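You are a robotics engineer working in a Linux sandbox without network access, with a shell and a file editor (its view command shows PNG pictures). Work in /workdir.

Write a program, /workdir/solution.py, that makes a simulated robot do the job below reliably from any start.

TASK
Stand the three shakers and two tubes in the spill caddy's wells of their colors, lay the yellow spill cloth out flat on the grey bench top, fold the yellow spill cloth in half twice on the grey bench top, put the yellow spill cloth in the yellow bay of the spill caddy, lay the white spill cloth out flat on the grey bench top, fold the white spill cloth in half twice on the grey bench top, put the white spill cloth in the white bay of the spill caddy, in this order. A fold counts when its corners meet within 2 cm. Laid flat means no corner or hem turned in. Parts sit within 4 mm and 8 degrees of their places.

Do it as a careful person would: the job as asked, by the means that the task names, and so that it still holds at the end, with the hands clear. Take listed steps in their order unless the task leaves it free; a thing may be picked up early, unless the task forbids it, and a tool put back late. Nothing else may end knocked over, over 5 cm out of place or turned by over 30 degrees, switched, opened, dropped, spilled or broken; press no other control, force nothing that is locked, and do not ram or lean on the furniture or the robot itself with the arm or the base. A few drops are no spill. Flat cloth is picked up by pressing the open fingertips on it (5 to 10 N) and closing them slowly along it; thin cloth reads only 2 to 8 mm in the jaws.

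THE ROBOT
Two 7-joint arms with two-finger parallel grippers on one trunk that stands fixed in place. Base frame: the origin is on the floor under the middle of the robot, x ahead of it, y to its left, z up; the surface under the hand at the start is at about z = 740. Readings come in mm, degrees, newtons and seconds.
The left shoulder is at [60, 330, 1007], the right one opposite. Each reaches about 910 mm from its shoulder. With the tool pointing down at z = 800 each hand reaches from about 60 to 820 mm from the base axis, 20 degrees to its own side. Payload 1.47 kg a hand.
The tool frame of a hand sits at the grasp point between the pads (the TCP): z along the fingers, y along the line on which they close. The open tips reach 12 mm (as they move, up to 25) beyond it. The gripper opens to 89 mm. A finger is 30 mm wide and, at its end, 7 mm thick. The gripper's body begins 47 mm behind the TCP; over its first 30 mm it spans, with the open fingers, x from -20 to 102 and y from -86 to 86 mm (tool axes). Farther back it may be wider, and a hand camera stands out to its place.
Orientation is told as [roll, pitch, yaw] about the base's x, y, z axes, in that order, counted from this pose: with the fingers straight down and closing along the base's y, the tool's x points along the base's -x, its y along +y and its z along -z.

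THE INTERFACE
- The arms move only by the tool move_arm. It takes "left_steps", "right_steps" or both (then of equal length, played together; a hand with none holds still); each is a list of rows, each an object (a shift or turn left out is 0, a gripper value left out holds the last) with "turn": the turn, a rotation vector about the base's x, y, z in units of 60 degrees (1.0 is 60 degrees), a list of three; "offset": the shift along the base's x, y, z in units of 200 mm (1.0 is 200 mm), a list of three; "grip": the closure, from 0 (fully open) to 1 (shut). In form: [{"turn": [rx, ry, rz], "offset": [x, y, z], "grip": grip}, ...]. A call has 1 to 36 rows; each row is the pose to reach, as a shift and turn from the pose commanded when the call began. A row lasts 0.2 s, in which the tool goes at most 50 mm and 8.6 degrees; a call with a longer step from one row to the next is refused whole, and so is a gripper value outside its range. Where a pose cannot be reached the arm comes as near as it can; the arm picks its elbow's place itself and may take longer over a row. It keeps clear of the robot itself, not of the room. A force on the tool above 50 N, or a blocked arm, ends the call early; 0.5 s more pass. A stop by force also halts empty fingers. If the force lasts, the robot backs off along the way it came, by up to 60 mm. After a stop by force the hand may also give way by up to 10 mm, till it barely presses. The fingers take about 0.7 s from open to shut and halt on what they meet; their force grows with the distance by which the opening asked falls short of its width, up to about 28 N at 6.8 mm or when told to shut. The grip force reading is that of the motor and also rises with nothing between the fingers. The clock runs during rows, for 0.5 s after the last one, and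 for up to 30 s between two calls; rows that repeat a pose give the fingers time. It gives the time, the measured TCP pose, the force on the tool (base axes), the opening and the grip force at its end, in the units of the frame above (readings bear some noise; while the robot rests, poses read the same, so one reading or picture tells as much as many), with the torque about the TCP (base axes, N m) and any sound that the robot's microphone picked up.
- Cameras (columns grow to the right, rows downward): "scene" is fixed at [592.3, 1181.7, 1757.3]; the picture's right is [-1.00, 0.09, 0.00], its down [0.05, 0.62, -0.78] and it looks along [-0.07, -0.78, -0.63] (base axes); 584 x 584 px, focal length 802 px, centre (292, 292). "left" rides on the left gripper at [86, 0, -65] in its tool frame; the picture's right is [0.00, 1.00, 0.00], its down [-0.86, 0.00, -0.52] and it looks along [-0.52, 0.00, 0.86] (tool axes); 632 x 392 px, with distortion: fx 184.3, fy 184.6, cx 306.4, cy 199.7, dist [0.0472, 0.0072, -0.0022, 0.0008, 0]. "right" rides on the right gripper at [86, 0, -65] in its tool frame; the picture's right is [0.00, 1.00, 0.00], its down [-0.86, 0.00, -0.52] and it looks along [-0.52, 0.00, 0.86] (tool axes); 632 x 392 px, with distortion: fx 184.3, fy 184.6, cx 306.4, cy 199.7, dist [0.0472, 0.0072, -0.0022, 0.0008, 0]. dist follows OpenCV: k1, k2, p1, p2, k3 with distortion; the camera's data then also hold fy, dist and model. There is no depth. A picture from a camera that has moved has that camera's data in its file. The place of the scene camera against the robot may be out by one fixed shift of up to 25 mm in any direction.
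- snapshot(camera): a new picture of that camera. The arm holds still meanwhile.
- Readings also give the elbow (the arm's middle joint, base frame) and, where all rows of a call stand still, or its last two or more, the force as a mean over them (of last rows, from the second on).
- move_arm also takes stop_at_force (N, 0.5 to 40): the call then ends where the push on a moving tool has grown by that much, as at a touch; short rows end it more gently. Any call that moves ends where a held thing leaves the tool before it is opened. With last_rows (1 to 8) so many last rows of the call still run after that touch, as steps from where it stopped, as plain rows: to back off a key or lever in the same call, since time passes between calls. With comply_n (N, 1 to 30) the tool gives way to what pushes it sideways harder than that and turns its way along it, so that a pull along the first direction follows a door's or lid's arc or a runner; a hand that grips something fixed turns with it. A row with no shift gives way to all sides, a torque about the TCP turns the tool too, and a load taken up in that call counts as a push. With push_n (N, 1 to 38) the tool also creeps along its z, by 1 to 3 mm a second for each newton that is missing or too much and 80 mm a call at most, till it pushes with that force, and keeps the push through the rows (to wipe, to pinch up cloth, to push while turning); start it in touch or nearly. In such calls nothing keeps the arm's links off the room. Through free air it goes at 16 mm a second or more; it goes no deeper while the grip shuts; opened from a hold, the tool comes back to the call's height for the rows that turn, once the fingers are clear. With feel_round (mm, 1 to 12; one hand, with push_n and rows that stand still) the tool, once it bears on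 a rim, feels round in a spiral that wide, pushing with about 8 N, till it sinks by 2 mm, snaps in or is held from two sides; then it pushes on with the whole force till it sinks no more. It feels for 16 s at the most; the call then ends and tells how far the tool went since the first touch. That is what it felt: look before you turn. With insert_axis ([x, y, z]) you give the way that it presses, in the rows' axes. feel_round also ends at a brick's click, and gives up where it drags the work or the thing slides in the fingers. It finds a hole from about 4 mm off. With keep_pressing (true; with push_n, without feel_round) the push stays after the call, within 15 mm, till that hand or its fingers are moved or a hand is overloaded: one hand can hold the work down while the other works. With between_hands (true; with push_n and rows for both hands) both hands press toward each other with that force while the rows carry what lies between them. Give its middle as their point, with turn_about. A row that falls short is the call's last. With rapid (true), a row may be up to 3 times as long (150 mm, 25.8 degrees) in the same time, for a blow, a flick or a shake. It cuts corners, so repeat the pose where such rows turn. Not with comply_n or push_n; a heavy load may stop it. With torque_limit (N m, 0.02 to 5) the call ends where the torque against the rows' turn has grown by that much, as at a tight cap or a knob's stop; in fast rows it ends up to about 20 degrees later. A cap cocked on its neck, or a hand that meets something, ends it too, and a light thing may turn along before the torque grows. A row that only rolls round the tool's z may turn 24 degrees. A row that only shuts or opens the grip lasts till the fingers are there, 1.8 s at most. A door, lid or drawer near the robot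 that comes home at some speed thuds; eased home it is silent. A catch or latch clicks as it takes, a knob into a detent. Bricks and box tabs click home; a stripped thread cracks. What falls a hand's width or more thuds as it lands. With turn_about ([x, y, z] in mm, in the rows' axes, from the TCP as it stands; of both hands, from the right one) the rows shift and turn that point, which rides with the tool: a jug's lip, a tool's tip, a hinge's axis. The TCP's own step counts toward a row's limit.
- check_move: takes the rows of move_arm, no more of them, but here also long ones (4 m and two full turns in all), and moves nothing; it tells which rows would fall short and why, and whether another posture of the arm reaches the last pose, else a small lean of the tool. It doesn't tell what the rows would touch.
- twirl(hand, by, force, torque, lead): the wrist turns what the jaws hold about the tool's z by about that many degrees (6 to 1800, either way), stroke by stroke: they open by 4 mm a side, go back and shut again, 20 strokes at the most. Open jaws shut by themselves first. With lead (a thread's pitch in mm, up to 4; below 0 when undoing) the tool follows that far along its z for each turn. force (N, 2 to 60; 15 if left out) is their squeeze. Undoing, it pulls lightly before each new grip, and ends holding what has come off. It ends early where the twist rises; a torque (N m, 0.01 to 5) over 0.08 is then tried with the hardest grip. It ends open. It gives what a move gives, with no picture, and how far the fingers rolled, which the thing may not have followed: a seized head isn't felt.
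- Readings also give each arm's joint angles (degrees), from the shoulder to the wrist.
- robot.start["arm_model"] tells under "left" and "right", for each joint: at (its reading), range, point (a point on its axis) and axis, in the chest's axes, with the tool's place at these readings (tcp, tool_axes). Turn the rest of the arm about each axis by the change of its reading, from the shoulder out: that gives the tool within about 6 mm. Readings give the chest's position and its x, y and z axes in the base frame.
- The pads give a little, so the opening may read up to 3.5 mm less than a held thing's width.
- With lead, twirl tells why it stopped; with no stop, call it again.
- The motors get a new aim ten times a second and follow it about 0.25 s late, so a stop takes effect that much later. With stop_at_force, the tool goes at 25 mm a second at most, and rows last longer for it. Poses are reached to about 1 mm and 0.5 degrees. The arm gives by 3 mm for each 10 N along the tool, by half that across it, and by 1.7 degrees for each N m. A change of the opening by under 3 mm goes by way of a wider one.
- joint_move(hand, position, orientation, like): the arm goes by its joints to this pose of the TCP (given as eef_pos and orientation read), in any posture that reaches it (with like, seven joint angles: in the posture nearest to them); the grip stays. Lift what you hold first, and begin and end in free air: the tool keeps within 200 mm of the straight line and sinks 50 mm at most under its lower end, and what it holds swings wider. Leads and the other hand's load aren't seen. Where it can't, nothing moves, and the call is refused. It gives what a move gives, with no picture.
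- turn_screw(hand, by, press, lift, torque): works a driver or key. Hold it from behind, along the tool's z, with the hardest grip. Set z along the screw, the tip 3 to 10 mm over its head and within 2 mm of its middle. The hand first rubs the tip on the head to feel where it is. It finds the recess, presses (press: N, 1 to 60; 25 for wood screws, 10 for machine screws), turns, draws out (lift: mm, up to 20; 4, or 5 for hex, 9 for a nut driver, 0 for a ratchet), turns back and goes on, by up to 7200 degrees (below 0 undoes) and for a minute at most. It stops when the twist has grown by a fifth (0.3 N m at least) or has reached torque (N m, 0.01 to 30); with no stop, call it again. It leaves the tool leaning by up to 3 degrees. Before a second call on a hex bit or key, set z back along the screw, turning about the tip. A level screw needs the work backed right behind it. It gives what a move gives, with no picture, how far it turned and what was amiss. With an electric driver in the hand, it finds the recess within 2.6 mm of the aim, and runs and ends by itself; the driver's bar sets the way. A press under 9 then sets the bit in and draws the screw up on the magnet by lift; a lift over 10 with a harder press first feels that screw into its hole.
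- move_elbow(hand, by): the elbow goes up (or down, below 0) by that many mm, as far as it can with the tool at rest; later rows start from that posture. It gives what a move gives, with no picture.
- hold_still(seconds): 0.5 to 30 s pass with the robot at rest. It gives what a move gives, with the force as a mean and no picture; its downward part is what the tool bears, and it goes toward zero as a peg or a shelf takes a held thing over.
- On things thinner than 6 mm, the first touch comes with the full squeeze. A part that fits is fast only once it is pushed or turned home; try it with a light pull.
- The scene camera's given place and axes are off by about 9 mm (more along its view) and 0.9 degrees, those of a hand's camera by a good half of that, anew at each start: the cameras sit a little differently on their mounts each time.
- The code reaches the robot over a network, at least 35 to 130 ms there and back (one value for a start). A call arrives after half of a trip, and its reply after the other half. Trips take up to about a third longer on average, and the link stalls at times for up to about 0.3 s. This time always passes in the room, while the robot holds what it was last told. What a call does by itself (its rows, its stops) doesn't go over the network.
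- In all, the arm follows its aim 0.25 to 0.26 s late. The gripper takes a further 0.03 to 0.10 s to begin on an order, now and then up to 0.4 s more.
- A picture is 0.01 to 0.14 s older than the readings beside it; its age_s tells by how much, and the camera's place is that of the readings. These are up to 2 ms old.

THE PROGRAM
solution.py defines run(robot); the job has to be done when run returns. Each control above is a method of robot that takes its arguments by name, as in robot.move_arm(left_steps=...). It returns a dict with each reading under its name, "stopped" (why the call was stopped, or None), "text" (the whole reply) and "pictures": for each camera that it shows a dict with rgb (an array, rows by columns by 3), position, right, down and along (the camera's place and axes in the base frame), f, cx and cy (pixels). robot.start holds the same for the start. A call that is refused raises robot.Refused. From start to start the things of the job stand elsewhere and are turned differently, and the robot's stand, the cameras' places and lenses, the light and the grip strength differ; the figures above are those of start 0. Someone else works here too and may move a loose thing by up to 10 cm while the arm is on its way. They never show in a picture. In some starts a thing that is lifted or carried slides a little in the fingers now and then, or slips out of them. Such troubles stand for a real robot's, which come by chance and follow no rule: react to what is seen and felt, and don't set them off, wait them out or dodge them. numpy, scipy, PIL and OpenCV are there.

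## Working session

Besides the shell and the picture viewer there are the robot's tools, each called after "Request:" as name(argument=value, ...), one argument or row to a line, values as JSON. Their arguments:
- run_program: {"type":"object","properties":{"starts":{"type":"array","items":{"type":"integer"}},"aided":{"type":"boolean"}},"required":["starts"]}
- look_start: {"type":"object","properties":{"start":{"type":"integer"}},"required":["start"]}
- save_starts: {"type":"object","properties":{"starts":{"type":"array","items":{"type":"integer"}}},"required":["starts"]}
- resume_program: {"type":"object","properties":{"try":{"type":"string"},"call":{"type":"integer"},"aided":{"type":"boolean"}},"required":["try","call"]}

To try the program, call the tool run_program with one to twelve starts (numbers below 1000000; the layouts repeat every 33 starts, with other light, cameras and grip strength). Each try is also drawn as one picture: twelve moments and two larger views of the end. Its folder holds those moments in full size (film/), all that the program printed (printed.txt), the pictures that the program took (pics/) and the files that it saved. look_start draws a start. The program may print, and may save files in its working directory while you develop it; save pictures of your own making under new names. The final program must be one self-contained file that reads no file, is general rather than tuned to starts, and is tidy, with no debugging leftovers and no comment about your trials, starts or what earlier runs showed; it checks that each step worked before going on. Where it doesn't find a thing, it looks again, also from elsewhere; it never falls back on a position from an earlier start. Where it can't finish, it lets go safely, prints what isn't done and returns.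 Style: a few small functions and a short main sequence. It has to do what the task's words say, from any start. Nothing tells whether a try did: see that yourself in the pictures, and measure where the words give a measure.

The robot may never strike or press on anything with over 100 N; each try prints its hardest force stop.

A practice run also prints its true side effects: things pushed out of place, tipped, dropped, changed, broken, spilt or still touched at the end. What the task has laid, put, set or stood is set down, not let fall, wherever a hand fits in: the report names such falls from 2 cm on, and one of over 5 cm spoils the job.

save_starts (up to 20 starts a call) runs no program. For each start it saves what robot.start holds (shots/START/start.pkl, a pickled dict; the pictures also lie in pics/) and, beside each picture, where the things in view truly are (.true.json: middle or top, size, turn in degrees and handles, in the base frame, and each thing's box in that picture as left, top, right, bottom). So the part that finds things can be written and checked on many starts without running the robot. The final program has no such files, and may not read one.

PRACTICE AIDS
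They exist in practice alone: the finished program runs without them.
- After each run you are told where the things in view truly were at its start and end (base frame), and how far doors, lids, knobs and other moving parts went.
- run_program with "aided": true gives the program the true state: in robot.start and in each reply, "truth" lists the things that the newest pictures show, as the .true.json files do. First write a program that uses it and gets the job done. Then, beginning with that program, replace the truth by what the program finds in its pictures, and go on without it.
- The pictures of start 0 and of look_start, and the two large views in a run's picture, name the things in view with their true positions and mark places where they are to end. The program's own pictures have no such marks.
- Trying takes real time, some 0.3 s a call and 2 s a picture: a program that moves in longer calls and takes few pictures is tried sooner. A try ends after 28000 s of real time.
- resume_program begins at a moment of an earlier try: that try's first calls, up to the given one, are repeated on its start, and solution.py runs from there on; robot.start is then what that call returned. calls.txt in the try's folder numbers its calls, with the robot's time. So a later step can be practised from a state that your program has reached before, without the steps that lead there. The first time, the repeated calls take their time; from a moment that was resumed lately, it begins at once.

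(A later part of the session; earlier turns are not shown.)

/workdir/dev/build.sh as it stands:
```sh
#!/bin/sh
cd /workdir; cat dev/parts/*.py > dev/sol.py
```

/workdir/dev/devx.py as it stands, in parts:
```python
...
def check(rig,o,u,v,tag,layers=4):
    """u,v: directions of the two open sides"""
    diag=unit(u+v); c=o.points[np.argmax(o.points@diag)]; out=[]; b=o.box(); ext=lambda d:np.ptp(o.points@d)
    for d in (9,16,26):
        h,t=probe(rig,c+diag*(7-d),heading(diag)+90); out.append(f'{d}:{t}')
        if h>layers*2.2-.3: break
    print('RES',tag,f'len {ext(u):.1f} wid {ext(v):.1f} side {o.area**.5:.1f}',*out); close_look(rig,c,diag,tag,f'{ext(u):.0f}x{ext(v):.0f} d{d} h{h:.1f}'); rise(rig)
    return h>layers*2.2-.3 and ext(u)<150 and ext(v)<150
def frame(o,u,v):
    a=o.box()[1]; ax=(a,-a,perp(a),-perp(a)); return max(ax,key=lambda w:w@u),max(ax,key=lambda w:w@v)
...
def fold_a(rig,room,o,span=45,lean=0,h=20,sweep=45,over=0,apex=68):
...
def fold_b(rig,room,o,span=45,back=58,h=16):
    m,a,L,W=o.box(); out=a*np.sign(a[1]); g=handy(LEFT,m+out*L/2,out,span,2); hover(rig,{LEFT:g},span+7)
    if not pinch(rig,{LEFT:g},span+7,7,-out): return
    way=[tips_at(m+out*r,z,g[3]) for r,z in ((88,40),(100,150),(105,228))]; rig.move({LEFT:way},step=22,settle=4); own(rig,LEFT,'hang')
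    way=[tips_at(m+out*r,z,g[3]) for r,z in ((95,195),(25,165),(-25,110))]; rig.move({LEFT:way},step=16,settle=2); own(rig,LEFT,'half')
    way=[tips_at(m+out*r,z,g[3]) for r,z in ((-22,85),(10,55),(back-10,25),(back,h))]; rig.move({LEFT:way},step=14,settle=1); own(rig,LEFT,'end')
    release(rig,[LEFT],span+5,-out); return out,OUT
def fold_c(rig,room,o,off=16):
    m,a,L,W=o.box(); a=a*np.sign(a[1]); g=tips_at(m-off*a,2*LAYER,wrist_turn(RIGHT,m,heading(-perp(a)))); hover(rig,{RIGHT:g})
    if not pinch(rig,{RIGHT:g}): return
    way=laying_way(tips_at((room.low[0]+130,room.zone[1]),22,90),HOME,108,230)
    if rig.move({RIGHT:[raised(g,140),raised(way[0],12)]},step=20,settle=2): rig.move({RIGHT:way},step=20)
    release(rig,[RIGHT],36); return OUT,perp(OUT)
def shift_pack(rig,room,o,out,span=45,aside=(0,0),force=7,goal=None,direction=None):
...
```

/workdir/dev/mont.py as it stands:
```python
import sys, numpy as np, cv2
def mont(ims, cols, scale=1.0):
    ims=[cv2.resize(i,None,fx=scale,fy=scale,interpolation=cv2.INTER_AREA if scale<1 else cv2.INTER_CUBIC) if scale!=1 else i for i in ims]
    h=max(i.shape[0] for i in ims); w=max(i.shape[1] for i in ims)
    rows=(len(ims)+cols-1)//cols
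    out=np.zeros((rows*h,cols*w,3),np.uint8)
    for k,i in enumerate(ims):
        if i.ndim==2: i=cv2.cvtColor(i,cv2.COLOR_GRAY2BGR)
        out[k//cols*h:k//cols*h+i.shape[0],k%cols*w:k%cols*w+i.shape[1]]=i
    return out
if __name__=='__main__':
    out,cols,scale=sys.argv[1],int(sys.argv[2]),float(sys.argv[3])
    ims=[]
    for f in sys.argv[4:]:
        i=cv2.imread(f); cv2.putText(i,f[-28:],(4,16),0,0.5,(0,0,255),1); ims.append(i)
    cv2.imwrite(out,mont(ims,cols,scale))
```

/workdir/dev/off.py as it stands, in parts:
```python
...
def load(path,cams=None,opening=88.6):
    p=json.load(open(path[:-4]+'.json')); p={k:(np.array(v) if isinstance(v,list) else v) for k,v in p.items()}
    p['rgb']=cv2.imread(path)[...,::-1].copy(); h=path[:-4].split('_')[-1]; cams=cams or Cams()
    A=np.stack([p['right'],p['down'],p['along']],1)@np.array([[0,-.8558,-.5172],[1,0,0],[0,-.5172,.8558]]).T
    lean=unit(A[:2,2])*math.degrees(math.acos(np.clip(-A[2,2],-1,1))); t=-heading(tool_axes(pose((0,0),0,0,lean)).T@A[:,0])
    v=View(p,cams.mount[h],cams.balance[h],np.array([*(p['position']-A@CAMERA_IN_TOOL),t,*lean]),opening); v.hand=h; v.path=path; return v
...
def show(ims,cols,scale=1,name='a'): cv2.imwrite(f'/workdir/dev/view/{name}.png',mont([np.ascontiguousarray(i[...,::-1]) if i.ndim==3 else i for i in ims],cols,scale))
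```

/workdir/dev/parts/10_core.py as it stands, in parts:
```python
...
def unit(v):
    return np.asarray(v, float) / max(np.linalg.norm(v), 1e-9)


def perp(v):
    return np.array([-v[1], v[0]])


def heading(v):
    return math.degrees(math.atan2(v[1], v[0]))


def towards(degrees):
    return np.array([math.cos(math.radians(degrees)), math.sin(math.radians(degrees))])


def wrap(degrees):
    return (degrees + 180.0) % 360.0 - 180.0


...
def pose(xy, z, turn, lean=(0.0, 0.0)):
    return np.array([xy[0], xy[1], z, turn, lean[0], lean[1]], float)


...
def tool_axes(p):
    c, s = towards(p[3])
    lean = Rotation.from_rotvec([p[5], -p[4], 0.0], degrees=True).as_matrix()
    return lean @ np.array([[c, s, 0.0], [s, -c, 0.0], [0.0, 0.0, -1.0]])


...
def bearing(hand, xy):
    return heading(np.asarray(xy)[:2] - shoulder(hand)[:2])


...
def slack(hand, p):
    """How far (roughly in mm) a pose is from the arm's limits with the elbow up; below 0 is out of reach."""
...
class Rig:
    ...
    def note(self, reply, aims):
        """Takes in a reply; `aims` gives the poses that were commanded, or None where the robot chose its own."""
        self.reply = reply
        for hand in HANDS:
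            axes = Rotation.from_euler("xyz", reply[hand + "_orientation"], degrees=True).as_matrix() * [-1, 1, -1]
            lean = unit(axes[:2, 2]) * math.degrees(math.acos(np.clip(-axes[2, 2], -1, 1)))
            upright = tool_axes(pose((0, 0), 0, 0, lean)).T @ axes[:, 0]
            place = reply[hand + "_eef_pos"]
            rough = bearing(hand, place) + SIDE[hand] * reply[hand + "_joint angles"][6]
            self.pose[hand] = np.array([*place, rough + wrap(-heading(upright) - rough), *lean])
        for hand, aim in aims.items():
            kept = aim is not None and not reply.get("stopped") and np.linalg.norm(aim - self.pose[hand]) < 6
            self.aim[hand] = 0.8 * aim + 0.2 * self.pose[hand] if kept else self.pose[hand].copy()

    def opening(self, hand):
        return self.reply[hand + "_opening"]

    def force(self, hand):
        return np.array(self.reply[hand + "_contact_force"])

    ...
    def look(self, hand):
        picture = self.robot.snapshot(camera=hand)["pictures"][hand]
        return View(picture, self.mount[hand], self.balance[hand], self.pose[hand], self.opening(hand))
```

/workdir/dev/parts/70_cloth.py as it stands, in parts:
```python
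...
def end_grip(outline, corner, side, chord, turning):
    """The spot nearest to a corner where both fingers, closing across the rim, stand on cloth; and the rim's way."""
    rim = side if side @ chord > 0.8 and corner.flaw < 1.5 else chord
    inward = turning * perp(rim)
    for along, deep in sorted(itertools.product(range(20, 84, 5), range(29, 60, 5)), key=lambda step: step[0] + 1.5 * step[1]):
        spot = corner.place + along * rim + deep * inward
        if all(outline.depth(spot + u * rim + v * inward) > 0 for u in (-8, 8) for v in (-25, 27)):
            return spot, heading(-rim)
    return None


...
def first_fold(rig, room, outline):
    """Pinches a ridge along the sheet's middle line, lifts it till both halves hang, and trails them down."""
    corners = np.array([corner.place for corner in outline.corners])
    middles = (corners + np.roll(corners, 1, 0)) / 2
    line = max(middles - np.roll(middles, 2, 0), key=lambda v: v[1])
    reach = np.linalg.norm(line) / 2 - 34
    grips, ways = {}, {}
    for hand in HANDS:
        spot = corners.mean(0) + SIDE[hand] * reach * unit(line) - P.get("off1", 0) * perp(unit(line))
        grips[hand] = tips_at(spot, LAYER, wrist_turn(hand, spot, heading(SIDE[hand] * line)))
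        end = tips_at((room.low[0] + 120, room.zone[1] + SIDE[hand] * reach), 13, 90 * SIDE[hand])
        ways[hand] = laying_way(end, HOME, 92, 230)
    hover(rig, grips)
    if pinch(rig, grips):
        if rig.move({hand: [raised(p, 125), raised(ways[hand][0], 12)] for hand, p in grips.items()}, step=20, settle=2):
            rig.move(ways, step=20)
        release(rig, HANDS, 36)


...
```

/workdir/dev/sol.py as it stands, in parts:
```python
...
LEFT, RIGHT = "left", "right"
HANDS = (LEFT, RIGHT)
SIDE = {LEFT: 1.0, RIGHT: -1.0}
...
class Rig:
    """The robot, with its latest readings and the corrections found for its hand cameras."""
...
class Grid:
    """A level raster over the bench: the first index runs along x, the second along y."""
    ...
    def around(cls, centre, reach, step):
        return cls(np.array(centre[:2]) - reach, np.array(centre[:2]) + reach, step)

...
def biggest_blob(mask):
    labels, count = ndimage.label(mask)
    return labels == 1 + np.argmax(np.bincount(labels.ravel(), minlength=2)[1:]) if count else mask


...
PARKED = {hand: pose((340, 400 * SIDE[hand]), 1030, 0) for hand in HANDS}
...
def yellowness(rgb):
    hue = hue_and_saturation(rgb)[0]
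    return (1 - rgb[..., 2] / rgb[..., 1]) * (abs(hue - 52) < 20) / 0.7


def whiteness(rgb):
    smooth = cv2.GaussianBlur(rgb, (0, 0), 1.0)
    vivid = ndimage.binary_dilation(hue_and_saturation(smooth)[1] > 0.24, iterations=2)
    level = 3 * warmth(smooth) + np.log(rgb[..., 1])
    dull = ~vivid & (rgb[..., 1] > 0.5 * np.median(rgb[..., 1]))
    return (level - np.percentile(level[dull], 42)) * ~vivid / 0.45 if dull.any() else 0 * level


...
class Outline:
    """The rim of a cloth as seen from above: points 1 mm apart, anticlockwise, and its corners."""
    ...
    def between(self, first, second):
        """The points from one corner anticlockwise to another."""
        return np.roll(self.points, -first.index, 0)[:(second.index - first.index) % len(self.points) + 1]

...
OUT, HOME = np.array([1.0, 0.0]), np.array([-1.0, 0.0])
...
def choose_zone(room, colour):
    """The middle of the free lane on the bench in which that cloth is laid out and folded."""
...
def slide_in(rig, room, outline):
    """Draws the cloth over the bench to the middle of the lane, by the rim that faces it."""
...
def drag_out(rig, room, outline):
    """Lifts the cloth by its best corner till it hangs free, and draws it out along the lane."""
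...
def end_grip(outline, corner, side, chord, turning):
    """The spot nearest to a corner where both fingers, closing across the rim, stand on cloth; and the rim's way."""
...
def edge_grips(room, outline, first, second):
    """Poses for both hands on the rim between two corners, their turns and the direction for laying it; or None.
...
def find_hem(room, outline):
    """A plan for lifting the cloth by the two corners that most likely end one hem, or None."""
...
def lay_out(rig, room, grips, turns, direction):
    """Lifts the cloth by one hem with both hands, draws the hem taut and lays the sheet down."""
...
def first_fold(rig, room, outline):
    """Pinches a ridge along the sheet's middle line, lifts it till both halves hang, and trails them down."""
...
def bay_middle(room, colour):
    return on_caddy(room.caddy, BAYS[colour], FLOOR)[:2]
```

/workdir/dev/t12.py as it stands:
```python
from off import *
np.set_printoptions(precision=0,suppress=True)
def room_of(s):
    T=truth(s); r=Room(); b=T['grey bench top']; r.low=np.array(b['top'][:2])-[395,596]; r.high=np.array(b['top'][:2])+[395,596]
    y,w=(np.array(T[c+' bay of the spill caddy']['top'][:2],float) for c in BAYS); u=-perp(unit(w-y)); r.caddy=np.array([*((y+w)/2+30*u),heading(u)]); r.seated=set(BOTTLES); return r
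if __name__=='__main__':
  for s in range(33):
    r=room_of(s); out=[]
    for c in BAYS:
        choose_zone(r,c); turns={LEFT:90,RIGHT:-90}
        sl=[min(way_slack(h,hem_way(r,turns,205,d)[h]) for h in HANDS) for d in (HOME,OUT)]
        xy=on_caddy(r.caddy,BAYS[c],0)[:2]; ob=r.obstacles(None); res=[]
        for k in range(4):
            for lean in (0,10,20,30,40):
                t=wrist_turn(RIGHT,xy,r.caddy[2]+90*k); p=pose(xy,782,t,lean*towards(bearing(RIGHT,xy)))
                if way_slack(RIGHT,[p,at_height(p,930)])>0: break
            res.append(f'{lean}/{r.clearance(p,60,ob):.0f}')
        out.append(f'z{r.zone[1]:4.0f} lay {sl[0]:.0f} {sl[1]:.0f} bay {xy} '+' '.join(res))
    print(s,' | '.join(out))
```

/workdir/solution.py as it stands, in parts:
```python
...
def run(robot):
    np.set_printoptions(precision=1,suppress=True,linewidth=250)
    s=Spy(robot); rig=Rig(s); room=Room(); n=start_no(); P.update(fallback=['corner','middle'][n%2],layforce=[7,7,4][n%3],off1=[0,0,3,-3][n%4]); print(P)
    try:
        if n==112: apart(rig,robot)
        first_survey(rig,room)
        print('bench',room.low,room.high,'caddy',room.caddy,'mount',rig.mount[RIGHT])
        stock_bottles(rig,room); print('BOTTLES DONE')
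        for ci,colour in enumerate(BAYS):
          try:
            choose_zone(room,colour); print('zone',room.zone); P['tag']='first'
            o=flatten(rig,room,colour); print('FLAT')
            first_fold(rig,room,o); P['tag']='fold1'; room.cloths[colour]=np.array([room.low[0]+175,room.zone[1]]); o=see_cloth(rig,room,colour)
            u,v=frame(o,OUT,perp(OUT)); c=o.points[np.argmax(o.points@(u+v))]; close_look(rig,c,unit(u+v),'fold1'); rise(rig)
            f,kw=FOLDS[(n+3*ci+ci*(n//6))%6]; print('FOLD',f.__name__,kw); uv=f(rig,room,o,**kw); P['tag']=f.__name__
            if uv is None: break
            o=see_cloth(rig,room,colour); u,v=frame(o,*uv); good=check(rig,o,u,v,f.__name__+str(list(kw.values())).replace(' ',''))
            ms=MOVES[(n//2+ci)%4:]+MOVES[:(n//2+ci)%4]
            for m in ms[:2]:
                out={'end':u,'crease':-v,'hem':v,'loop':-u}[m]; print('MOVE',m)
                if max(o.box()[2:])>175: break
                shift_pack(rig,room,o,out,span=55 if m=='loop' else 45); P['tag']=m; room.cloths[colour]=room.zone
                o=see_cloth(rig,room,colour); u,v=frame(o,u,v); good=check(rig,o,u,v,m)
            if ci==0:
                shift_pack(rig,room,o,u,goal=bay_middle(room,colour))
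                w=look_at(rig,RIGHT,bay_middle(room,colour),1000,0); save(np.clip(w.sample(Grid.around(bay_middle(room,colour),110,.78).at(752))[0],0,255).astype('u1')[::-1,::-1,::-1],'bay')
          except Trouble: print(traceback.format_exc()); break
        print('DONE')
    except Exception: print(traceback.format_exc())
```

```bash
cd /workdir/dev; cat > mock.py <<'E'
from off import *
from t12 import room_of
import devx
class Fake:
    class Refused(Exception): pass
    def __init__(s):
        s.P={h:PARKED[h][:3].copy() for h in HANDS}; s.A={h:tool_axes(PARKED[h]) for h in HANDS}; s.w={h:88.6 for h in HANDS}; s.t={h:0. for h in HANDS}; s.start=s.reply(); s.low=[]; s.n=0
    def reply(s):
        r={'stopped':None,'text':'','t':0}
        for h in HANDS:
            r[h+'_eef_pos']=s.P[h].tolist(); r[h+'_orientation']=Rotation.from_matrix(s.A[h]*[-1,1,-1]).as_euler('xyz',degrees=True).tolist()
            r[h+'_joint angles']=[0]*6+[SIDE[h]*(s.t[h]-bearing(h,s.P[h]))]; r[h+'_opening']=max(s.w[h],6); r[h+'_contact_force']=[0,0,0]; r[h+'_moment']=[0,0,0]
        return r
    def move_arm(s,**kw):
        s.n+=1
        for h in HANDS:
            rows=kw.get(h+'_steps')
            if not rows: continue
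            assert len(rows)<=36; P0,A0=s.P[h].copy(),s.A[h].copy()
            for r in rows:
                P=P0+200*np.array(r.get('offset',[0,0,0])); A=Rotation.from_rotvec(60*np.array(r.get('turn',[0,0,0])),degrees=True).as_matrix()@A0
                assert np.linalg.norm(P-s.P[h])<=50 and np.degrees(Rotation.from_matrix(A@s.A[h].T).magnitude())<=8.6,(P,s.P[h])
                s.P[h],s.A[h]=P,A; s.w[h]=88.6*(1-r['grip']) if 'grip' in r else s.w[h]
                lean=unit(A[:2,2])*math.degrees(math.acos(np.clip(-A[2,2],-1,1))); t=-heading(tool_axes(pose((0,0),0,0,lean)).T@A[:,0]); s.t[h]+=wrap(t-s.t[h])
                p=np.array([*P,s.t[h],*lean]); sl=slack(h,p)
                if sl<0: s.low.append((h,p.round(),round(sl)))
        return s.reply()
    def snapshot(s,camera):
        f=sorted(glob.glob(f'/workdir/runs/014_start100/pics/*_{camera}.png'))[3]; return {'pictures':{camera:load(f).picture}}
def outline_of(run,k,shift=None):
    L=[l for l in open(f'/workdir/runs/{run}/log.txt') if l.startswith('SEE')][k]; f=glob.glob(f'/workdir/runs/{run}/o_{k:02d}*')[0]; im=cv2.imread(f); c=np.array([float(x) for x in L.split('[')[1].split(']')[0].split()])
    g=Grid.around(c if shift is None else shift,210,1.25); rgb=im[::-1,::-1,::-1].astype('f4')+1
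    m=(yellowness(rgb) if 'yellow' in f else whiteness(rgb))>.45
    if 'white' in f and 'first' in L: m[:,int(168+(65/1.25)):]=False
    return Outline(biggest_blob(ndimage.binary_opening(ndimage.binary_fill_holes(ndimage.binary_closing(m,iterations=3)))),g),im,g
def rect(c,a,b,t=0):
    g=Grid.around(c,200,1.5); d=g.xy-c; return Outline((abs(d@towards(t))<a/2)&(abs(d@perp(towards(t)))<b/2),g)
E
cat > t14.py <<'E'
from mock import *
import tempfile; os.chdir(tempfile.mkdtemp()); np.set_printoptions(precision=0,suppress=True,linewidth=200)
import io,contextlib
ims=[]
for s,kw in ((100,7),(101,12),(105,10),(111,7)):
  for col,k in (('yellow',0),('white',kw)):
    r=room_of(s); choose_zone(r,col); f=Fake(); rig=Rig(f); o,im,g=outline_of(f'014_start{s}',k)
    with contextlib.redirect_stdout(io.StringIO()):
        slide_in(rig,r,o); o,im,g=outline_of(f'014_start{s}',k,r.zone+[20,0]); plan=find_hem(r,o)
        px=lambda p: tuple(int(v) for v in ((g.xy[-1,-1]-p)/1.25)[::-1])
        if plan:
            for h,p in plan[0].items():
                for d in (-25,25): q=p[:2]+d*perp(towards(p[3])); cv2.line(im,px(q-15*towards(p[3])),px(q+15*towards(p[3])),(255,0,0) if h==LEFT else (0,0,255),3)
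                cv2.line(im,px(p[:2]),px(p[:2]+60*towards(p[3])),(0,255,0),1)
            lay_out(rig,r,*plan)
        ims.append(im[...,::-1])
        for fb in ('corner','middle'): P['fallback']=fb; drag_out(rig,r,o)
        first_fold(rig,r,rect(r.zone,250,250,4)); st=rect(np.array([r.low[0]+175,r.zone[1]]),128,254,2)
        devx.fold_a(rig,r,st,lean=40,h=28); devx.fold_b(rig,r,st); devx.fold_c(rig,r,st); pk=rect(r.zone,128,130,3); u,v=devx.frame(pk,perp(OUT),OUT)
        devx.check(rig,pk,u,v,'x')
        for out in (u,v,-u,-v): devx.shift_pack(rig,r,pk,out)
        devx.shift_pack(rig,r,pk,u,goal=bay_middle(r,col))
    print(s,col,plan and [p[3:] for p in plan[0].values()],plan and plan[1:],f.n,len(f.low),f.low[:2])
show(ims,4,.9)
E
python3 t14.py
```

```text
100 yellow [array([ 47., -10., -12.]), array([12., 10., 12.])] ({'left': np.float64(90.0), 'right': np.float64(90.0)}, array([-1.,  0.])) 130 20 [('left', array([377., -15., 809.,   2.,   1., -34.]), -3), ('left', array([376.,  -6., 802.,   2.,   1., -36.]), -22)]
100 white [array([0., 1., 0.]), array([ 0., -1., -0.])] ({'left': np.float64(-90.00000000000003), 'right': np.float64(-90.0)}, array([1., 0.])) 130 14 [('left', array([376.,  96., 802.,   2.,   1., -36.]), -2), ('left', array([376., 104., 795.,   2.,   1., -38.]), -12)]
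101 yellow [array([ 46., -12., -14.]), array([13., 12., 14.])] ({'left': np.float64(90.0), 'right': np.float64(90.0)}, array([-1.,  0.])) 130 0 []
101 white [array([9., 1., 0.]), array([-0., -1., -0.])] ({'left': np.float64(-89.99999999999994), 'right': np.float64(-90.0)}, array([1., 0.])) 129 0 []
105 yellow [array([49., -5., -8.]), array([-131.,    5.,    8.])] ({'left': np.float64(90.0), 'right': np.float64(-90.0)}, array([-1.,  0.])) 133 18 [('left', array([426.,  -6., 802.,   2.,   1., -36.]), 0), ('left', array([426.,   2., 795.,   2.,   1., -38.]), -15)]
105 white [array([0., 4., 0.]), array([ 0., -4., -0.])] ({'left': np.float64(-90.00000000000009), 'right': np.float64(-90.0)}, array([1., 0.])) 129 9 [('left', array([426., 113., 788.,   2.,   1., -40.]), -4), ('left', array([426., 113., 788.,   2.,   1., -40.]), -4)]
111 yellow [array([ 48., -11., -14.]), array([12., 11., 14.])] ({'left': np.float64(90.00000000000001), 'right': np.float64(89.99999999999999)}, array([-1.,  0.])) 130 18 [('left', array([376.,  44., 802.,   2.,   1., -36.]), -15), ('left', array([376.,  52., 795.,   2.,   1., -38.]), -28)]
111 white [array([ 0.,  0., -0.]), array([-15.,  -0.,   0.])] ({'left': np.float64(-89.99999999999997), 'right': np.float64(-90.0)}, array([1., 0.])) 128 14 [('left', array([376.,  96., 802.,   2.,   1., -36.]), -2), ('left', array([376., 104., 795.,   2.,   1., -38.]), -12)]
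```

View /workdir/dev/view/a.png

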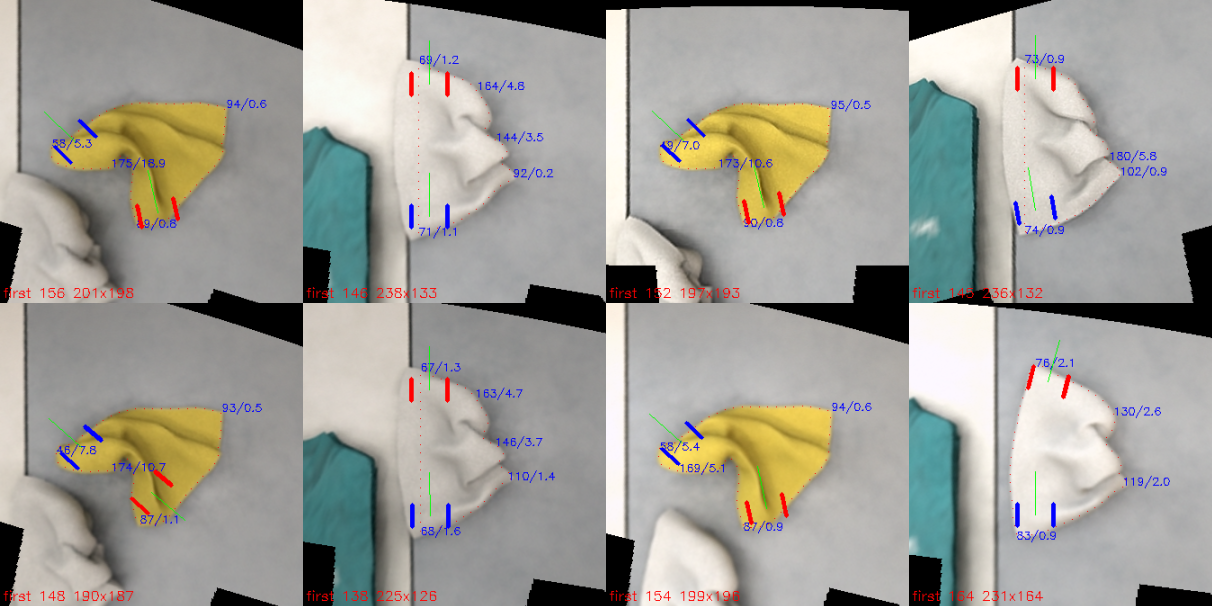

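```bash
cd /workdir/dev; cat > t15.py <<'E'
from mock import *
np.set_printoptions(precision=0,suppress=True,linewidth=200)
for s in (100,101):
    r=room_of(s); choose_zone(r,'yellow'); o,im,g=outline_of(f'014_start{s}',0,r.zone+[20,0])
    print([(c.place,round(c.angle),round(c.flaw,1)) for c in o.corners])
    for a,b in itertools.permutations(o.corners,2):
        L=gap(a.place,b.place); ch=unit(b.place-a.place); out=(a.place-o.between(a,b))@perp(ch)
        if L>150 and out.max()<45:
            print(a.place,b.place,round(L),out.min().round(),out.max().round(),a.ahead@ch,b.back@-ch,end_grip(o,a,a.ahead,ch,1),end_grip(o,b,b.back,-ch,-1),edge_grips(r,o,a,b))
E
python3 t15.py
```

```text
[(array([ 485., -187.]), 94, np.float64(0.5)), (array([429.,  56.]), 57, np.float64(5.7)), (array([401., -26.]), 172, np.float64(7.7)), (array([317., -62.]), 89, np.float64(0.9))]
[ 485. -187.] [429.  56.] 249 -1.0 35.0 0.9252702547263051 0.9922861835514525 (array([ 460., -162.]), -99.32830756586786) None None
[429.  56.] [317. -62.] 162 -62.0 11.0 0.9927270255848331 0.824788871060247 (array([433.,  18.]), 46.51693131948109) (array([343., -86.]), -167.9159767490097) ({'left': array([437.,  23., 770.,  47., -10., -12.]), 'right': array([339., -91., 770.,  12.,  10.,  12.])}, {'left': np.float64(90.0), 'right': np.float64(90.0)}, array([-1.,  0.]))
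[317. -62.] [ 485. -187.] 209 -1.0 36.0 0.7695308153464709 0.8520173915323649 (array([395., -83.]), 143.2641956409797) (array([ 468., -156.]), -5.167579045136091) None
[(array([484.,  -7.]), 95, np.float64(0.5)), (array([430., 229.]), 61, np.float64(4.6)), (array([402., 148.]), 175, np.float64(21.7)), (array([320., 113.]), 89, np.float64(0.7))]
[484.  -7.] [430. 229.] 241 -2.0 33.0 0.9314998405607501 0.9867161696960723 (array([459.,  17.]), -98.35675094008573) None None
[430. 229.] [320. 113.] 160 -60.0 12.0 0.9958775808857407 0.8349172620615247 (array([434., 190.]), 46.216466423352934) (array([350.,  90.]), -167.17630963918995) ({'left': array([439., 196., 770.,  46., -12., -14.]), 'right': array([345.,  84., 770.,  13.,  12.,  14.])}, {'left': np.float64(90.0), 'right': np.float64(90.0)}, array([-1.,  0.]))
[320. 113.] [484.  -7.] 204 -0.0 36.0 0.7697307847921637 0.8394882066905875 (array([397.,  92.]), 143.97642954951468) (array([466.,  23.]), -3.1096853602743186) None
```

```bash
cd /workdir; sed -i 's/side @ chord > 0.8 and corner.flaw < 1.5/side @ chord > 0.6 and corner.flaw < 1.5/; s/end = tips_at((room.low\[0\] + 120, room.zone\[1\] + SIDE/end = tips_at((room.low[0] + 160, room.zone[1] + SIDE/' dev/parts/70_cloth.py; sed -i 's/lean=40,h=28/lean=36,h=26/; s/room.low\[0\]+175/room.low[0]+215/' solution.py; sed -i 's/lean=40,h=28/lean=36,h=26/; s/r.low\[0\]+175/r.low[0]+215/' dev/t14.py; sh dev/build.sh; cd dev; python3 t14.py | cut -c1-330
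```

```text
100 yellow [array([104.,   0.,  -0.]), array([-5., -0.,  0.])] ({'left': np.float64(90.0), 'right': np.float64(-90.0)}, array([-1.,  0.])) 131 15 [('left', array([416.,   9., 787.,   2.,   1., -36.]), -13), ('left', array([416.,   9., 787.,   2.,   1., -36.]), -13)]
100 white [array([0., 1., 0.]), array([ 0., -1., -0.])] ({'left': np.float64(-90.00000000000003), 'right': np.float64(-90.0)}, array([1., 0.])) 130 0 []
101 yellow [array([104.,   0.,  -0.]), array([-3., -0.,  0.])] ({'left': np.float64(90.0), 'right': np.float64(-90.0)}, array([-1.,  0.])) 130 0 []
101 white [array([9., 1., 0.]), array([-0., -1., -0.])] ({'left': np.float64(-89.99999999999994), 'right': np.float64(-90.0)}, array([1., 0.])) 129 0 []
105 yellow [array([105.,   2.,  -1.]), array([-5., -2.,  1.])] ({'left': np.float64(90.0), 'right': np.float64(-90.0)}, array([-1.,  0.])) 133 0 []
105 white [array([0., 4., 0.]), array([ 0., -4., -0.])] ({'left': np.float64(-90.00000000000009), 'right': np.float64(-90.0)}, array([1., 0.])) 129 0 []
111 yellow [array([107.,   0.,  -0.]), array([-3., -0.,  0.])] ({'left': np.float64(90.0), 'right': np.float64(-90.00000000000001)}, array([-1.,  0.])) 130 10 [('left', array([416.,  59., 787.,   2.,   1., -36.]), -7), ('left', array([416.,  59., 787.,   2.,   1., -36.]), -7)]
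111 white [array([ 0.,  0., -0.]), array([-15.,  -0.,   0.])] ({'left': np.float64(-89.99999999999997), 'right': np.float64(-90.0)}, array([1., 0.])) 128 0 []
```

Request:
run_program(
  starts=[112,113,114,115,116,117,118,119,120,121,122,123],
)

```text
start 112: the program ran to its end; ended at 688 s after 342 calls; force stops 0; side effects: none; picture: runs/015_start112/film.png
truly, at the start (base frame, mm): spill caddy middle [470.0, -356.0, 756.0], turned 113.0 degrees; orange acid neutralizer shaker middle [502.0, 86.0, 787.0], turned -63.0 degrees; blue base neutralizer shaker middle [815.0, -34.0, 787.0], turned -26.0 degrees; purple absorbent shaker middle [529.0, -29.0, 787.0], turned -75.0 degrees; black waste bag tube middle [722.0, -66.0, 780.0], turned -99.0 degrees; green test strip tube middle [446.0, -139.0, 780.0], turned -15.0 degrees; yellow spill cloth middle [726.0, 347.0, 759.0]; grey bench top top [599.0, -98.0, 740.0], turned -90.0 degrees; yellow bay of the spill caddy top [564.0, -349.0, 744.0], turned 113.0 degrees; white spill cloth middle [527.0, 409.0, 758.0]; white bay of the spill caddy top [398.0, -418.0, 744.0], turned 113.0 degrees
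truly, at the end (base frame, mm): spill caddy middle [473.0, -355.0, 756.0], turned 113.0 degrees; orange acid neutralizer shaker middle [569.0, -215.0, 791.0], turned -93.0 degrees; blue base neutralizer shaker middle [497.0, -245.0, 791.0], turned -37.0 degrees; purple absorbent shaker middle [425.0, -275.0, 791.0], turned -111.0 degrees; black waste bag tube middle [362.0, -303.0, 784.0], turned -55.0 degrees; green test strip tube middle [302.0, -327.0, 784.0], turned 6.0 degrees; yellow spill cloth middle [571.0, -335.0, 761.0]; grey bench top top [599.0, -98.0, 740.0], turned -90.0 degrees; white spill cloth middle [412.0, 36.0, 756.0]; white bay of the spill caddy top [401.0, -418.0, 744.0], turned 113.0 degrees; folded teal scrub top middle [429.0, 688.0, 769.0], turned -89.0 degrees; folded teal scrub top middle [436.0, 691.0, 749.0], turned -91.0 degrees

start 113: the program ran to its end; ended at 744 s after 351 calls; force stops 0; side effects: none; picture: runs/015_start113/film.png
truly, at the start (base frame, mm): spill caddy middle [475.0, -445.0, 756.0], turned -118.0 degrees; orange acid neutralizer shaker middle [795.0, 17.0, 787.0], turned 79.0 degrees; blue base neutralizer shaker middle [569.0, 85.0, 787.0], turned 65.0 degrees; purple absorbent shaker middle [519.0, -94.0, 787.0], turned 104.0 degrees; black waste bag tube middle [716.0, -119.0, 780.0], turned -29.0 degrees; green test strip tube middle [550.0, -191.0, 780.0], turned -64.0 degrees; yellow spill cloth middle [725.0, 247.0, 759.0]; grey bench top top [599.0, -198.0, 740.0], turned -90.0 degrees; yellow bay of the spill caddy top [410.0, -376.0, 744.0], turned -118.0 degrees; white spill cloth middle [576.0, 338.0, 758.0]; white bay of the spill caddy top [569.0, -461.0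, 744.0], turned -118.0 degrees
truly, at the end (base frame, mm): spill caddy middle [473.0, -442.0, 756.0], turned -118.0 degrees; orange acid neutralizer shaker middle [303.0, -456.0, 791.0], turned -34.0 degrees; blue base neutralizer shaker middle [370.0, -492.0, 791.0], turned -2.0 degrees; purple absorbent shaker middle [440.0, -528.0, 791.0], turned 49.0 degrees; black waste bag tube middle [502.0, -562.0, 784.0], turned -59.0 degrees; green test strip tube middle [558.0, -592.0, 784.0], turned -62.0 degrees; yellow spill cloth middle [409.0, -393.0, 761.0]; grey bench top top [599.0, -198.0, 740.0], turned -90.0 degrees; yellow bay of the spill caddy top [407.0, -374.0, 744.0], turned -118.0 degrees; white spill cloth middle [400.0, 9.0, 754.0]; white bay of the spill caddy top [566.0, -458.0, 744.0], turned -118.0 degrees; folded teal scrub top middle [428.0, 588.0, 769.0], turned -89.0 degrees; folded teal scrub top middle [435.0, 591.0, 749.0], turned -91.0 degrees

start 114: the program ran to its end; ended at 775 s after 366 calls; force stops 0; side effects: none; picture: runs/015_start114/film.png
truly, at the start (base frame, mm): spill caddy middle [416.0, -347.0, 756.0], turned 156.0 degrees; orange acid neutralizer shaker middle [724.0, -44.0, 787.0], turned -87.0 degrees; blue base neutralizer shaker middle [428.0, -68.0, 787.0], turned 108.0 degrees; purple absorbent shaker middle [564.0, 50.0, 787.0], turned -85.0 degrees; black waste bag tube middle [527.0, 171.0, 780.0], turned 138.0 degrees; green test strip tube middle [726.0, -132.0, 780.0], turned 29.0 degrees; yellow spill cloth middle [726.0, 347.0, 759.0]; grey bench top top [599.0, -98.0, 740.0], turned -90.0 degrees; yellow bay of the spill caddy top [480.0, -277.0, 744.0], turned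 156.0 degrees; white spill cloth middle [576.0, 438.0, 758.0]; white bay of the spill caddy top [407.0, -441.0, 744.0], turned 156.0 degrees; folded teal scrub top middle [429.0, 688.0, 769.0], turned -89.0 degrees; folded teal scrub top middle [436.0, 691.0, 749.0], turned -91.0 degrees
truly, at the end (base frame, mm): spill caddy middle [423.0, -336.0, 756.0], turned 157.0 degrees; orange acid neutralizer shaker middle [395.0, -168.0, 791.0], turned -54.0 degrees; blue base neutralizer shaker middle [363.0, -240.0, 791.0], turned 89.0 degrees; purple absorbent shaker middle [333.0, -312.0, 791.0], turned -73.0 degrees; black waste bag tube middle [306.0, -377.0, 784.0], turned 124.0 degrees; green test strip tube middle [282.0, -436.0, 784.0], turned 76.0 degrees; yellow spill cloth middle [474.0, -258.0, 757.0]; grey bench top top [599.0, -98.0, 740.0], turned -90.0 degrees; yellow bay of the spill caddy top [486.0, -265.0, 744.0], turned 157.0 degrees; white spill cloth middle [406.0, 97.0, 753.0]; white bay of the spill caddy top [416.0, -431.0, 744.0], turned 157.0 degrees; folded teal scrub top middle [429.0, 688.0, 769.0], turned -89.0 degrees; folded teal scrub top middle [436.0, 691.0, 749.0], turned -91.0 degrees

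start 115: the program ran to its end; ended at 741 s after 331 calls; force stops 0; side effects: none; picture: runs/015_start115/film.png
truly, at the start (base frame, mm): spill caddy middle [490.0, -494.0, 756.0], turned -6.0 degrees; orange acid neutralizer shaker middle [798.0, -169.0, 787.0], turned 32.0 degrees; blue base neutralizer shaker middle [584.0, -222.0, 787.0], turned 53.0 degrees; purple absorbent shaker middle [555.0, -19.0, 787.0], turned -72.0 degrees; black waste bag tube middle [652.0, -201.0, 780.0], turned -29.0 degrees; green test strip tube middle [439.0, -260.0, 780.0], turned -2.0 degrees; yellow spill cloth middle [726.0, 197.0, 759.0]; grey bench top top [599.0, -248.0, 740.0], turned -90.0 degrees; yellow bay of the spill caddy top [450.0, -581.0, 744.0], turned -6.0 degrees; white spill cloth middle [576.0, 288.0, 758.0]; white bay of the spill caddy top [469.0, -402.0, 744.0], turned -6.0 degrees
truly, at the end (base frame, mm): spill caddy middle [484.0, -510.0, 756.0], turned -5.0 degrees; orange acid neutralizer shaker middle [564.0, -661.0, 791.0], turned -57.0 degrees; blue base neutralizer shaker middle [569.0, -584.0, 791.0], turned 19.0 degrees; purple absorbent shaker middle [576.0, -505.0, 791.0], turned -180.0 degrees; black waste bag tube middle [582.0, -437.0, 784.0], turned 9.0 degrees; green test strip tube middle [587.0, -373.0, 784.0], turned -75.0 degrees; yellow spill cloth middle [454.0, -604.0, 759.0]; grey bench top top [599.0, -248.0, 740.0], turned -90.0 degrees; yellow bay of the spill caddy top [446.0, -597.0, 744.0], turned -5.0 degrees; white spill cloth middle [418.0, 119.0, 753.0]; white bay of the spill caddy top [462.0, -418.0, 744.0], turned -5.0 degrees; folded teal scrub top middle [428.0, 538.0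, 769.0], turned -89.0 degrees; folded teal scrub top middle [435.0, 541.0, 749.0], turned -91.0 degrees

start 116: the program ran to its end; ended at 900 s after 439 calls; force stops 0; side effects: none; picture: runs/015_start116/film.png
truly, at the start (base frame, mm): spill caddy middle [612.0, -367.0, 756.0], turned -179.0 degrees; orange acid neutralizer shaker middle [904.0, -89.0, 787.0], turned 132.0 degrees; blue base neutralizer shaker middle [554.0, 129.0, 787.0], turned -155.0 degrees; purple absorbent shaker middle [596.0, -97.0, 787.0], turned -40.0 degrees; black waste bag tube middle [573.0, 34.0, 780.0], turned 17.0 degrees; green test strip tube middle [698.0, -18.0, 780.0], turned -147.0 degrees; yellow spill cloth middle [776.0, 297.0, 759.0]; grey bench top top [649.0, -148.0, 740.0], turned -90.0 degrees; yellow bay of the spill caddy top [641.0, -276.0, 744.0], turned -179.0 degrees; white spill cloth middle [626.0, 388.0, 758.0]; white bay of the spill caddy top [643.0, -456.0, 744.0], turned -179.0 degrees
truly, at the end (base frame, mm): spill caddy middle [612.0, -365.0, 756.0], turned -179.0 degrees; orange acid neutralizer shaker middle [518.0, -223.0, 791.0], turned 174.0 degrees; blue base neutralizer shaker middle [519.0, -301.0, 791.0], turned -134.0 degrees; purple absorbent shaker middle [520.0, -377.0, 791.0], turned -70.0 degrees; green test strip tube middle [522.0, -512.0, 784.0], turned 163.0 degrees; yellow spill cloth middle [635.0, -288.0, 757.0]; grey bench top top [649.0, -148.0, 740.0], turned -90.0 degrees; yellow bay of the spill caddy top [641.0, -274.0, 744.0], turned -179.0 degrees; white spill cloth middle [444.0, 34.0, 753.0]; white bay of the spill caddy top [643.0, -454.0, 744.0], turned -179.0 degrees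; folded teal scrub top middle [479.0, 638.0, 769.0], turned -89.0 degrees; folded teal scrub top middle [486.0, 641.0, 749.0], turned -91.0 degrees

start 117: the program ran to its end; ended at 736 s after 329 calls; force stops 0; side effects: none; picture: runs/015_start117/film.png
truly, at the start (base frame, mm): spill caddy middle [550.0, -353.0, 756.0], turned 85.0 degrees; orange acid neutralizer shaker middle [513.0, 67.0, 787.0], turned 146.0 degrees; blue base neutralizer shaker middle [816.0, 4.0, 787.0], turned 161.0 degrees; purple absorbent shaker middle [577.0, -155.0, 787.0], turned 23.0 degrees; black waste bag tube middle [722.0, -151.0, 780.0], turned 3.0 degrees; green test strip tube middle [589.0, -80.0, 780.0], turned -74.0 degrees; yellow spill cloth middle [726.0, 297.0, 759.0]; grey bench top top [599.0, -148.0, 740.0], turned -90.0 degrees; yellow bay of the spill caddy top [637.0, -391.0, 744.0], turned 85.0 degrees; white spill cloth middle [576.0, 388.0, 758.0]; white bay of the spill caddy top [458.0, -375.0, 744.0], turned 85.0 degrees
truly, at the end (base frame, mm): spill caddy middle [549.0, -354.0, 756.0], turned 85.0 degrees; orange acid neutralizer shaker middle [700.0, -275.0, 791.0], turned 109.0 degrees; blue base neutralizer shaker middle [622.0, -268.0, 791.0], turned 144.0 degrees; purple absorbent shaker middle [544.0, -261.0, 791.0], turned -17.0 degrees; black waste bag tube middle [475.0, -255.0, 784.0], turned -1.0 degrees; green test strip tube middle [411.0, -250.0, 784.0], turned -86.0 degrees; yellow spill cloth middle [647.0, -358.0, 768.0]; grey bench top top [599.0, -148.0, 740.0], turned -90.0 degrees; white spill cloth middle [396.0, 63.0, 752.0]; folded teal scrub top middle [429.0, 638.0, 769.0], turned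 -89.0 degrees; folded teal scrub top middle [436.0, 641.0, 749.0], turned -91.0 degrees

start 118: the program ran to its end; ended at 838 s after 388 calls; force stops 0; side effects: none; picture: runs/015_start118/film.png
truly, at the start (base frame, mm): spill caddy middle [591.0, -349.0, 756.0], turned 160.0 degrees; orange acid neutralizer shaker middle [628.0, 329.0, 787.0], turned 107.0 degrees; blue base neutralizer shaker middle [465.0, -33.0, 787.0], turned -139.0 degrees; purple absorbent shaker middle [809.0, 6.0, 787.0], turned 94.0 degrees; black waste bag tube middle [708.0, -66.0, 780.0], turned 49.0 degrees; green test strip tube middle [621.0, 179.0, 780.0], turned 78.0 degrees; yellow spill cloth middle [775.0, 397.0, 759.0]; grey bench top top [649.0, -48.0, 740.0], turned -90.0 degrees; yellow bay of the spill caddy top [650.0, -275.0, 744.0], turned 160.0 degrees; white spill cloth middle [576.0, 478.0, 758.0]; white bay of the spill caddy top [588.0, -444.0, 744.0], turned 160.0 degrees
truly, at the end (base frame, mm): spill caddy middle [598.0, -333.0, 756.0], turned 162.0 degrees; orange acid neutralizer shaker middle [556.0, -168.0, 791.0], turned 86.0 degrees; blue base neutralizer shaker middle [533.0, -241.0, 791.0], turned -165.0 degrees; purple absorbent shaker middle [507.0, -315.0, 791.0], turned 146.0 degrees; black waste bag tube middle [485.0, -381.0, 784.0], turned 20.0 degrees; green test strip tube middle [464.0, -442.0, 784.0], turned 65.0 degrees; yellow spill cloth middle [663.0, -274.0, 758.0]; grey bench top top [649.0, -48.0, 740.0], turned -90.0 degrees; yellow bay of the spill caddy top [655.0, -257.0, 744.0], turned 162.0 degrees; white spill cloth middle [452.0, 79.0, 756.0]; white bay of the spill caddy top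 [598.0, -428.0, 744.0], turned 162.0 degrees; folded teal scrub top middle [478.0, 738.0, 769.0], turned -89.0 degrees

start 119: the program ran to its end; ended at 899 s after 408 calls; force stops 0; side effects: none; picture: runs/015_start119/film.png
truly, at the start (base frame, mm): spill caddy middle [571.0, -628.0, 756.0], turned 105.0 degrees; orange acid neutralizer shaker middle [430.0, -75.0, 787.0], turned -29.0 degrees; blue base neutralizer shaker middle [591.0, -275.0, 787.0], turned -129.0 degrees; purple absorbent shaker middle [390.0, -253.0, 787.0], turned -24.0 degrees; black waste bag tube middle [722.0, -395.0, 780.0], turned -100.0 degrees; green test strip tube middle [516.0, -347.0, 780.0], turned 148.0 degrees; yellow spill cloth middle [726.0, 147.0, 759.0]; grey bench top top [599.0, -298.0, 740.0], turned -90.0 degrees; yellow bay of the spill caddy top [666.0, -634.0, 744.0], turned 105.0 degrees; white spill cloth middle [576.0, 238.0, 758.0]; white bay of the spill caddy top [492.0, -680.0, 744.0], turned 105.0 degrees
truly, at the end (base frame, mm): spill caddy middle [571.0, -628.0, 756.0], turned 105.0 degrees; orange acid neutralizer shaker middle [686.0, -503.0, 791.0], turned -79.0 degrees; blue base neutralizer shaker middle [610.0, -522.0, 791.0], turned -139.0 degrees; purple absorbent shaker middle [535.0, -542.0, 791.0], turned -61.0 degrees; black waste bag tube middle [467.0, -559.0, 784.0], turned -153.0 degrees; green test strip tube middle [406.0, -576.0, 784.0], turned -155.0 degrees; yellow spill cloth middle [650.0, -626.0, 760.0]; grey bench top top [599.0, -298.0, 740.0], turned -90.0 degrees; white spill cloth middle [387.0, 8.0, 757.0]; folded teal scrub top middle [429.0, 488.0, 769.0], turned -89.0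 degrees; folded teal scrub top middle [436.0, 491.0, 749.0], turned -91.0 degrees

start 120: the program ran to its end; ended at 763 s after 373 calls; force stops 0; side effects: none; picture: runs/015_start120/film.png
truly, at the start (base frame, mm): spill caddy middle [584.0, -456.0, 756.0], turned -174.0 degrees; orange acid neutralizer shaker middle [733.0, -159.0, 787.0], turned -134.0 degrees; blue base neutralizer shaker middle [591.0, -75.0, 787.0], turned 89.0 degrees; purple absorbent shaker middle [651.0, 98.0, 787.0], turned -177.0 degrees; black waste bag tube middle [671.0, 13.0, 780.0], turned 128.0 degrees; green test strip tube middle [665.0, -108.0, 780.0], turned 48.0 degrees; yellow spill cloth middle [775.0, 297.0, 759.0]; grey bench top top [649.0, -148.0, 740.0], turned -90.0 degrees; yellow bay of the spill caddy top [605.0, -364.0, 744.0], turned -174.0 degrees; white spill cloth middle [626.0, 388.0, 758.0]; white bay of the spill caddy top [623.0, -543.0, 744.0], turned -174.0 degrees
truly, at the end (base frame, mm): spill caddy middle [583.0, -455.0, 756.0], turned -175.0 degrees; orange acid neutralizer shaker middle [477.0, -320.0, 791.0], turned 153.0 degrees; blue base neutralizer shaker middle [484.0, -398.0, 791.0], turned 71.0 degrees; purple absorbent shaker middle [492.0, -475.0, 791.0], turned 85.0 degrees; black waste bag tube middle [498.0, -545.0, 784.0], turned 29.0 degrees; green test strip tube middle [504.0, -609.0, 784.0], turned -65.0 degrees; yellow spill cloth middle [603.0, -369.0, 756.0]; grey bench top top [649.0, -148.0, 740.0], turned -90.0 degrees; yellow bay of the spill caddy top [604.0, -362.0, 744.0], turned -175.0 degrees; white spill cloth middle [437.0, 7.0, 754.0]; folded teal scrub top middle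 [478.0, 638.0, 769.0], turned -89.0 degrees

start 121: the program ran to its end; ended at 936 s after 427 calls; force stops 0; side effects: none; picture: runs/015_start121/film.png
truly, at the start (base frame, mm): spill caddy middle [471.0, -297.0, 756.0], turned 115.0 degrees; orange acid neutralizer shaker middle [764.0, 166.0, 787.0], turned -16.0 degrees; blue base neutralizer shaker middle [534.0, -33.0, 787.0], turned 85.0 degrees; purple absorbent shaker middle [599.0, 54.0, 787.0], turned 46.0 degrees; black waste bag tube middle [512.0, 88.0, 780.0], turned 124.0 degrees; green test strip tube middle [527.0, 187.0, 780.0], turned 151.0 degrees; yellow spill cloth middle [725.0, 447.0, 759.0]; grey bench top top [599.0, 2.0, 740.0], turned -90.0 degrees; yellow bay of the spill caddy top [565.0, -286.0, 744.0], turned 115.0 degrees; white spill cloth middle [576.0, 538.0, 758.0]; white bay of the spill caddy top [402.0, -363.0, 744.0], turned 115.0 degrees
truly, at the end (base frame, mm): spill caddy middle [470.0, -298.0, 756.0], turned 115.0 degrees; orange acid neutralizer shaker middle [561.0, -154.0, 791.0], turned -61.0 degrees; blue base neutralizer shaker middle [490.0, -187.0, 791.0], turned 71.0 degrees; purple absorbent shaker middle [420.0, -221.0, 791.0], turned 27.0 degrees; black waste bag tube middle [356.0, -250.0, 784.0], turned 21.0 degrees; green test strip tube middle [300.0, -276.0, 784.0], turned -20.0 degrees; yellow spill cloth middle [568.0, -287.0, 765.0]; grey bench top top [599.0, 2.0, 740.0], turned -90.0 degrees; white spill cloth middle [384.0, 90.0, 754.0]

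start 122: the program ran to its end; ended at 893 s after 386 calls; force stops 0; side effects: none; picture: runs/015_start122/film.png
truly, at the start (base frame, mm): spill caddy middle [640.0, -447.0, 756.0], turned 90.0 degrees; orange acid neutralizer shaker middle [615.0, 159.0, 787.0], turned 101.0 degrees; blue base neutralizer shaker middle [535.0, -240.0, 787.0], turned -167.0 degrees; purple absorbent shaker middle [702.0, -87.0, 787.0], turned -49.0 degrees; black waste bag tube middle [603.0, -167.0, 780.0], turned -113.0 degrees; green test strip tube middle [541.0, -128.0, 780.0], turned 76.0 degrees; yellow spill cloth middle [775.0, 297.0, 759.0]; grey bench top top [649.0, -148.0, 740.0], turned -90.0 degrees; yellow bay of the spill caddy top [730.0, -477.0, 744.0], turned 90.0 degrees; white spill cloth middle [626.0, 388.0, 758.0]; white bay of the spill caddy top [550.0, -477.0, 744.0], turned 90.0 degrees
truly, at the end (base frame, mm): spill caddy middle [640.0, -447.0, 756.0], turned 90.0 degrees; orange acid neutralizer shaker middle [783.0, -355.0, 791.0], turned 58.0 degrees; blue base neutralizer shaker middle [705.0, -356.0, 791.0], turned 165.0 degrees; black waste bag tube middle [557.0, -355.0, 784.0], turned -73.0 degrees; green test strip tube middle [494.0, -355.0, 784.0], turned 81.0 degrees; yellow spill cloth middle [662.0, -399.0, 786.0]; grey bench top top [649.0, -148.0, 740.0], turned -90.0 degrees; white spill cloth middle [431.0, 20.0, 757.0]; folded teal scrub top middle [478.0, 638.0, 769.0], turned -89.0 degrees; folded teal scrub top middle [485.0, 641.0, 749.0], turned -91.0 degrees

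start 123: the program ran to its end; ended at 774 s after 341 calls; force stops 0; side effects: none; picture: runs/015_start123/film.png
truly, at the start (base frame, mm): spill caddy middle [458.0, -340.0, 756.0], turned 144.0 degrees; orange acid neutralizer shaker middle [727.0, 54.0, 787.0], turned -84.0 degrees; blue base neutralizer shaker middle [569.0, 50.0, 787.0], turned 62.0 degrees; purple absorbent shaker middle [445.0, 6.0, 787.0], turned -19.0 degrees; black waste bag tube middle [578.0, 199.0, 780.0], turned -171.0 degrees; green test strip tube middle [599.0, -45.0, 780.0], turned 86.0 degrees; yellow spill cloth middle [725.0, 247.0, 759.0]; grey bench top top [599.0, -198.0, 740.0], turned -90.0 degrees; yellow bay of the spill caddy top [535.0, -284.0, 744.0], turned 144.0 degrees; white spill cloth middle [576.0, 338.0, 758.0]; white bay of the spill caddy top [430.0, -431.0, 744.0], turned 144.0 degrees
truly, at the end (base frame, mm): spill caddy middle [456.0, -339.0, 756.0], turned 144.0 degrees; orange acid neutralizer shaker middle [465.0, -167.0, 791.0], turned 148.0 degrees; blue base neutralizer shaker middle [419.0, -232.0, 791.0], turned 56.0 degrees; purple absorbent shaker middle [373.0, -295.0, 791.0], turned -55.0 degrees; black waste bag tube middle [333.0, -351.0, 784.0], turned 50.0 degrees; green test strip tube middle [296.0, -403.0, 784.0], turned 101.0 degrees; yellow spill cloth middle [526.0, -292.0, 763.0]; grey bench top top [599.0, -198.0, 740.0], turned -90.0 degrees; yellow bay of the spill caddy top [533.0, -283.0, 744.0], turned 144.0 degrees; white spill cloth middle [402.0, 103.0, 754.0]; white bay of the spill caddy top [428.0, -429.0, 744.0], turned 144.0 degrees; folded teal scrub top middle [428.0, 588.0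, 769.0], turned -89.0 degrees; folded teal scrub top middle [435.0, 591.0, 749.0], turned -91.0 degrees
```

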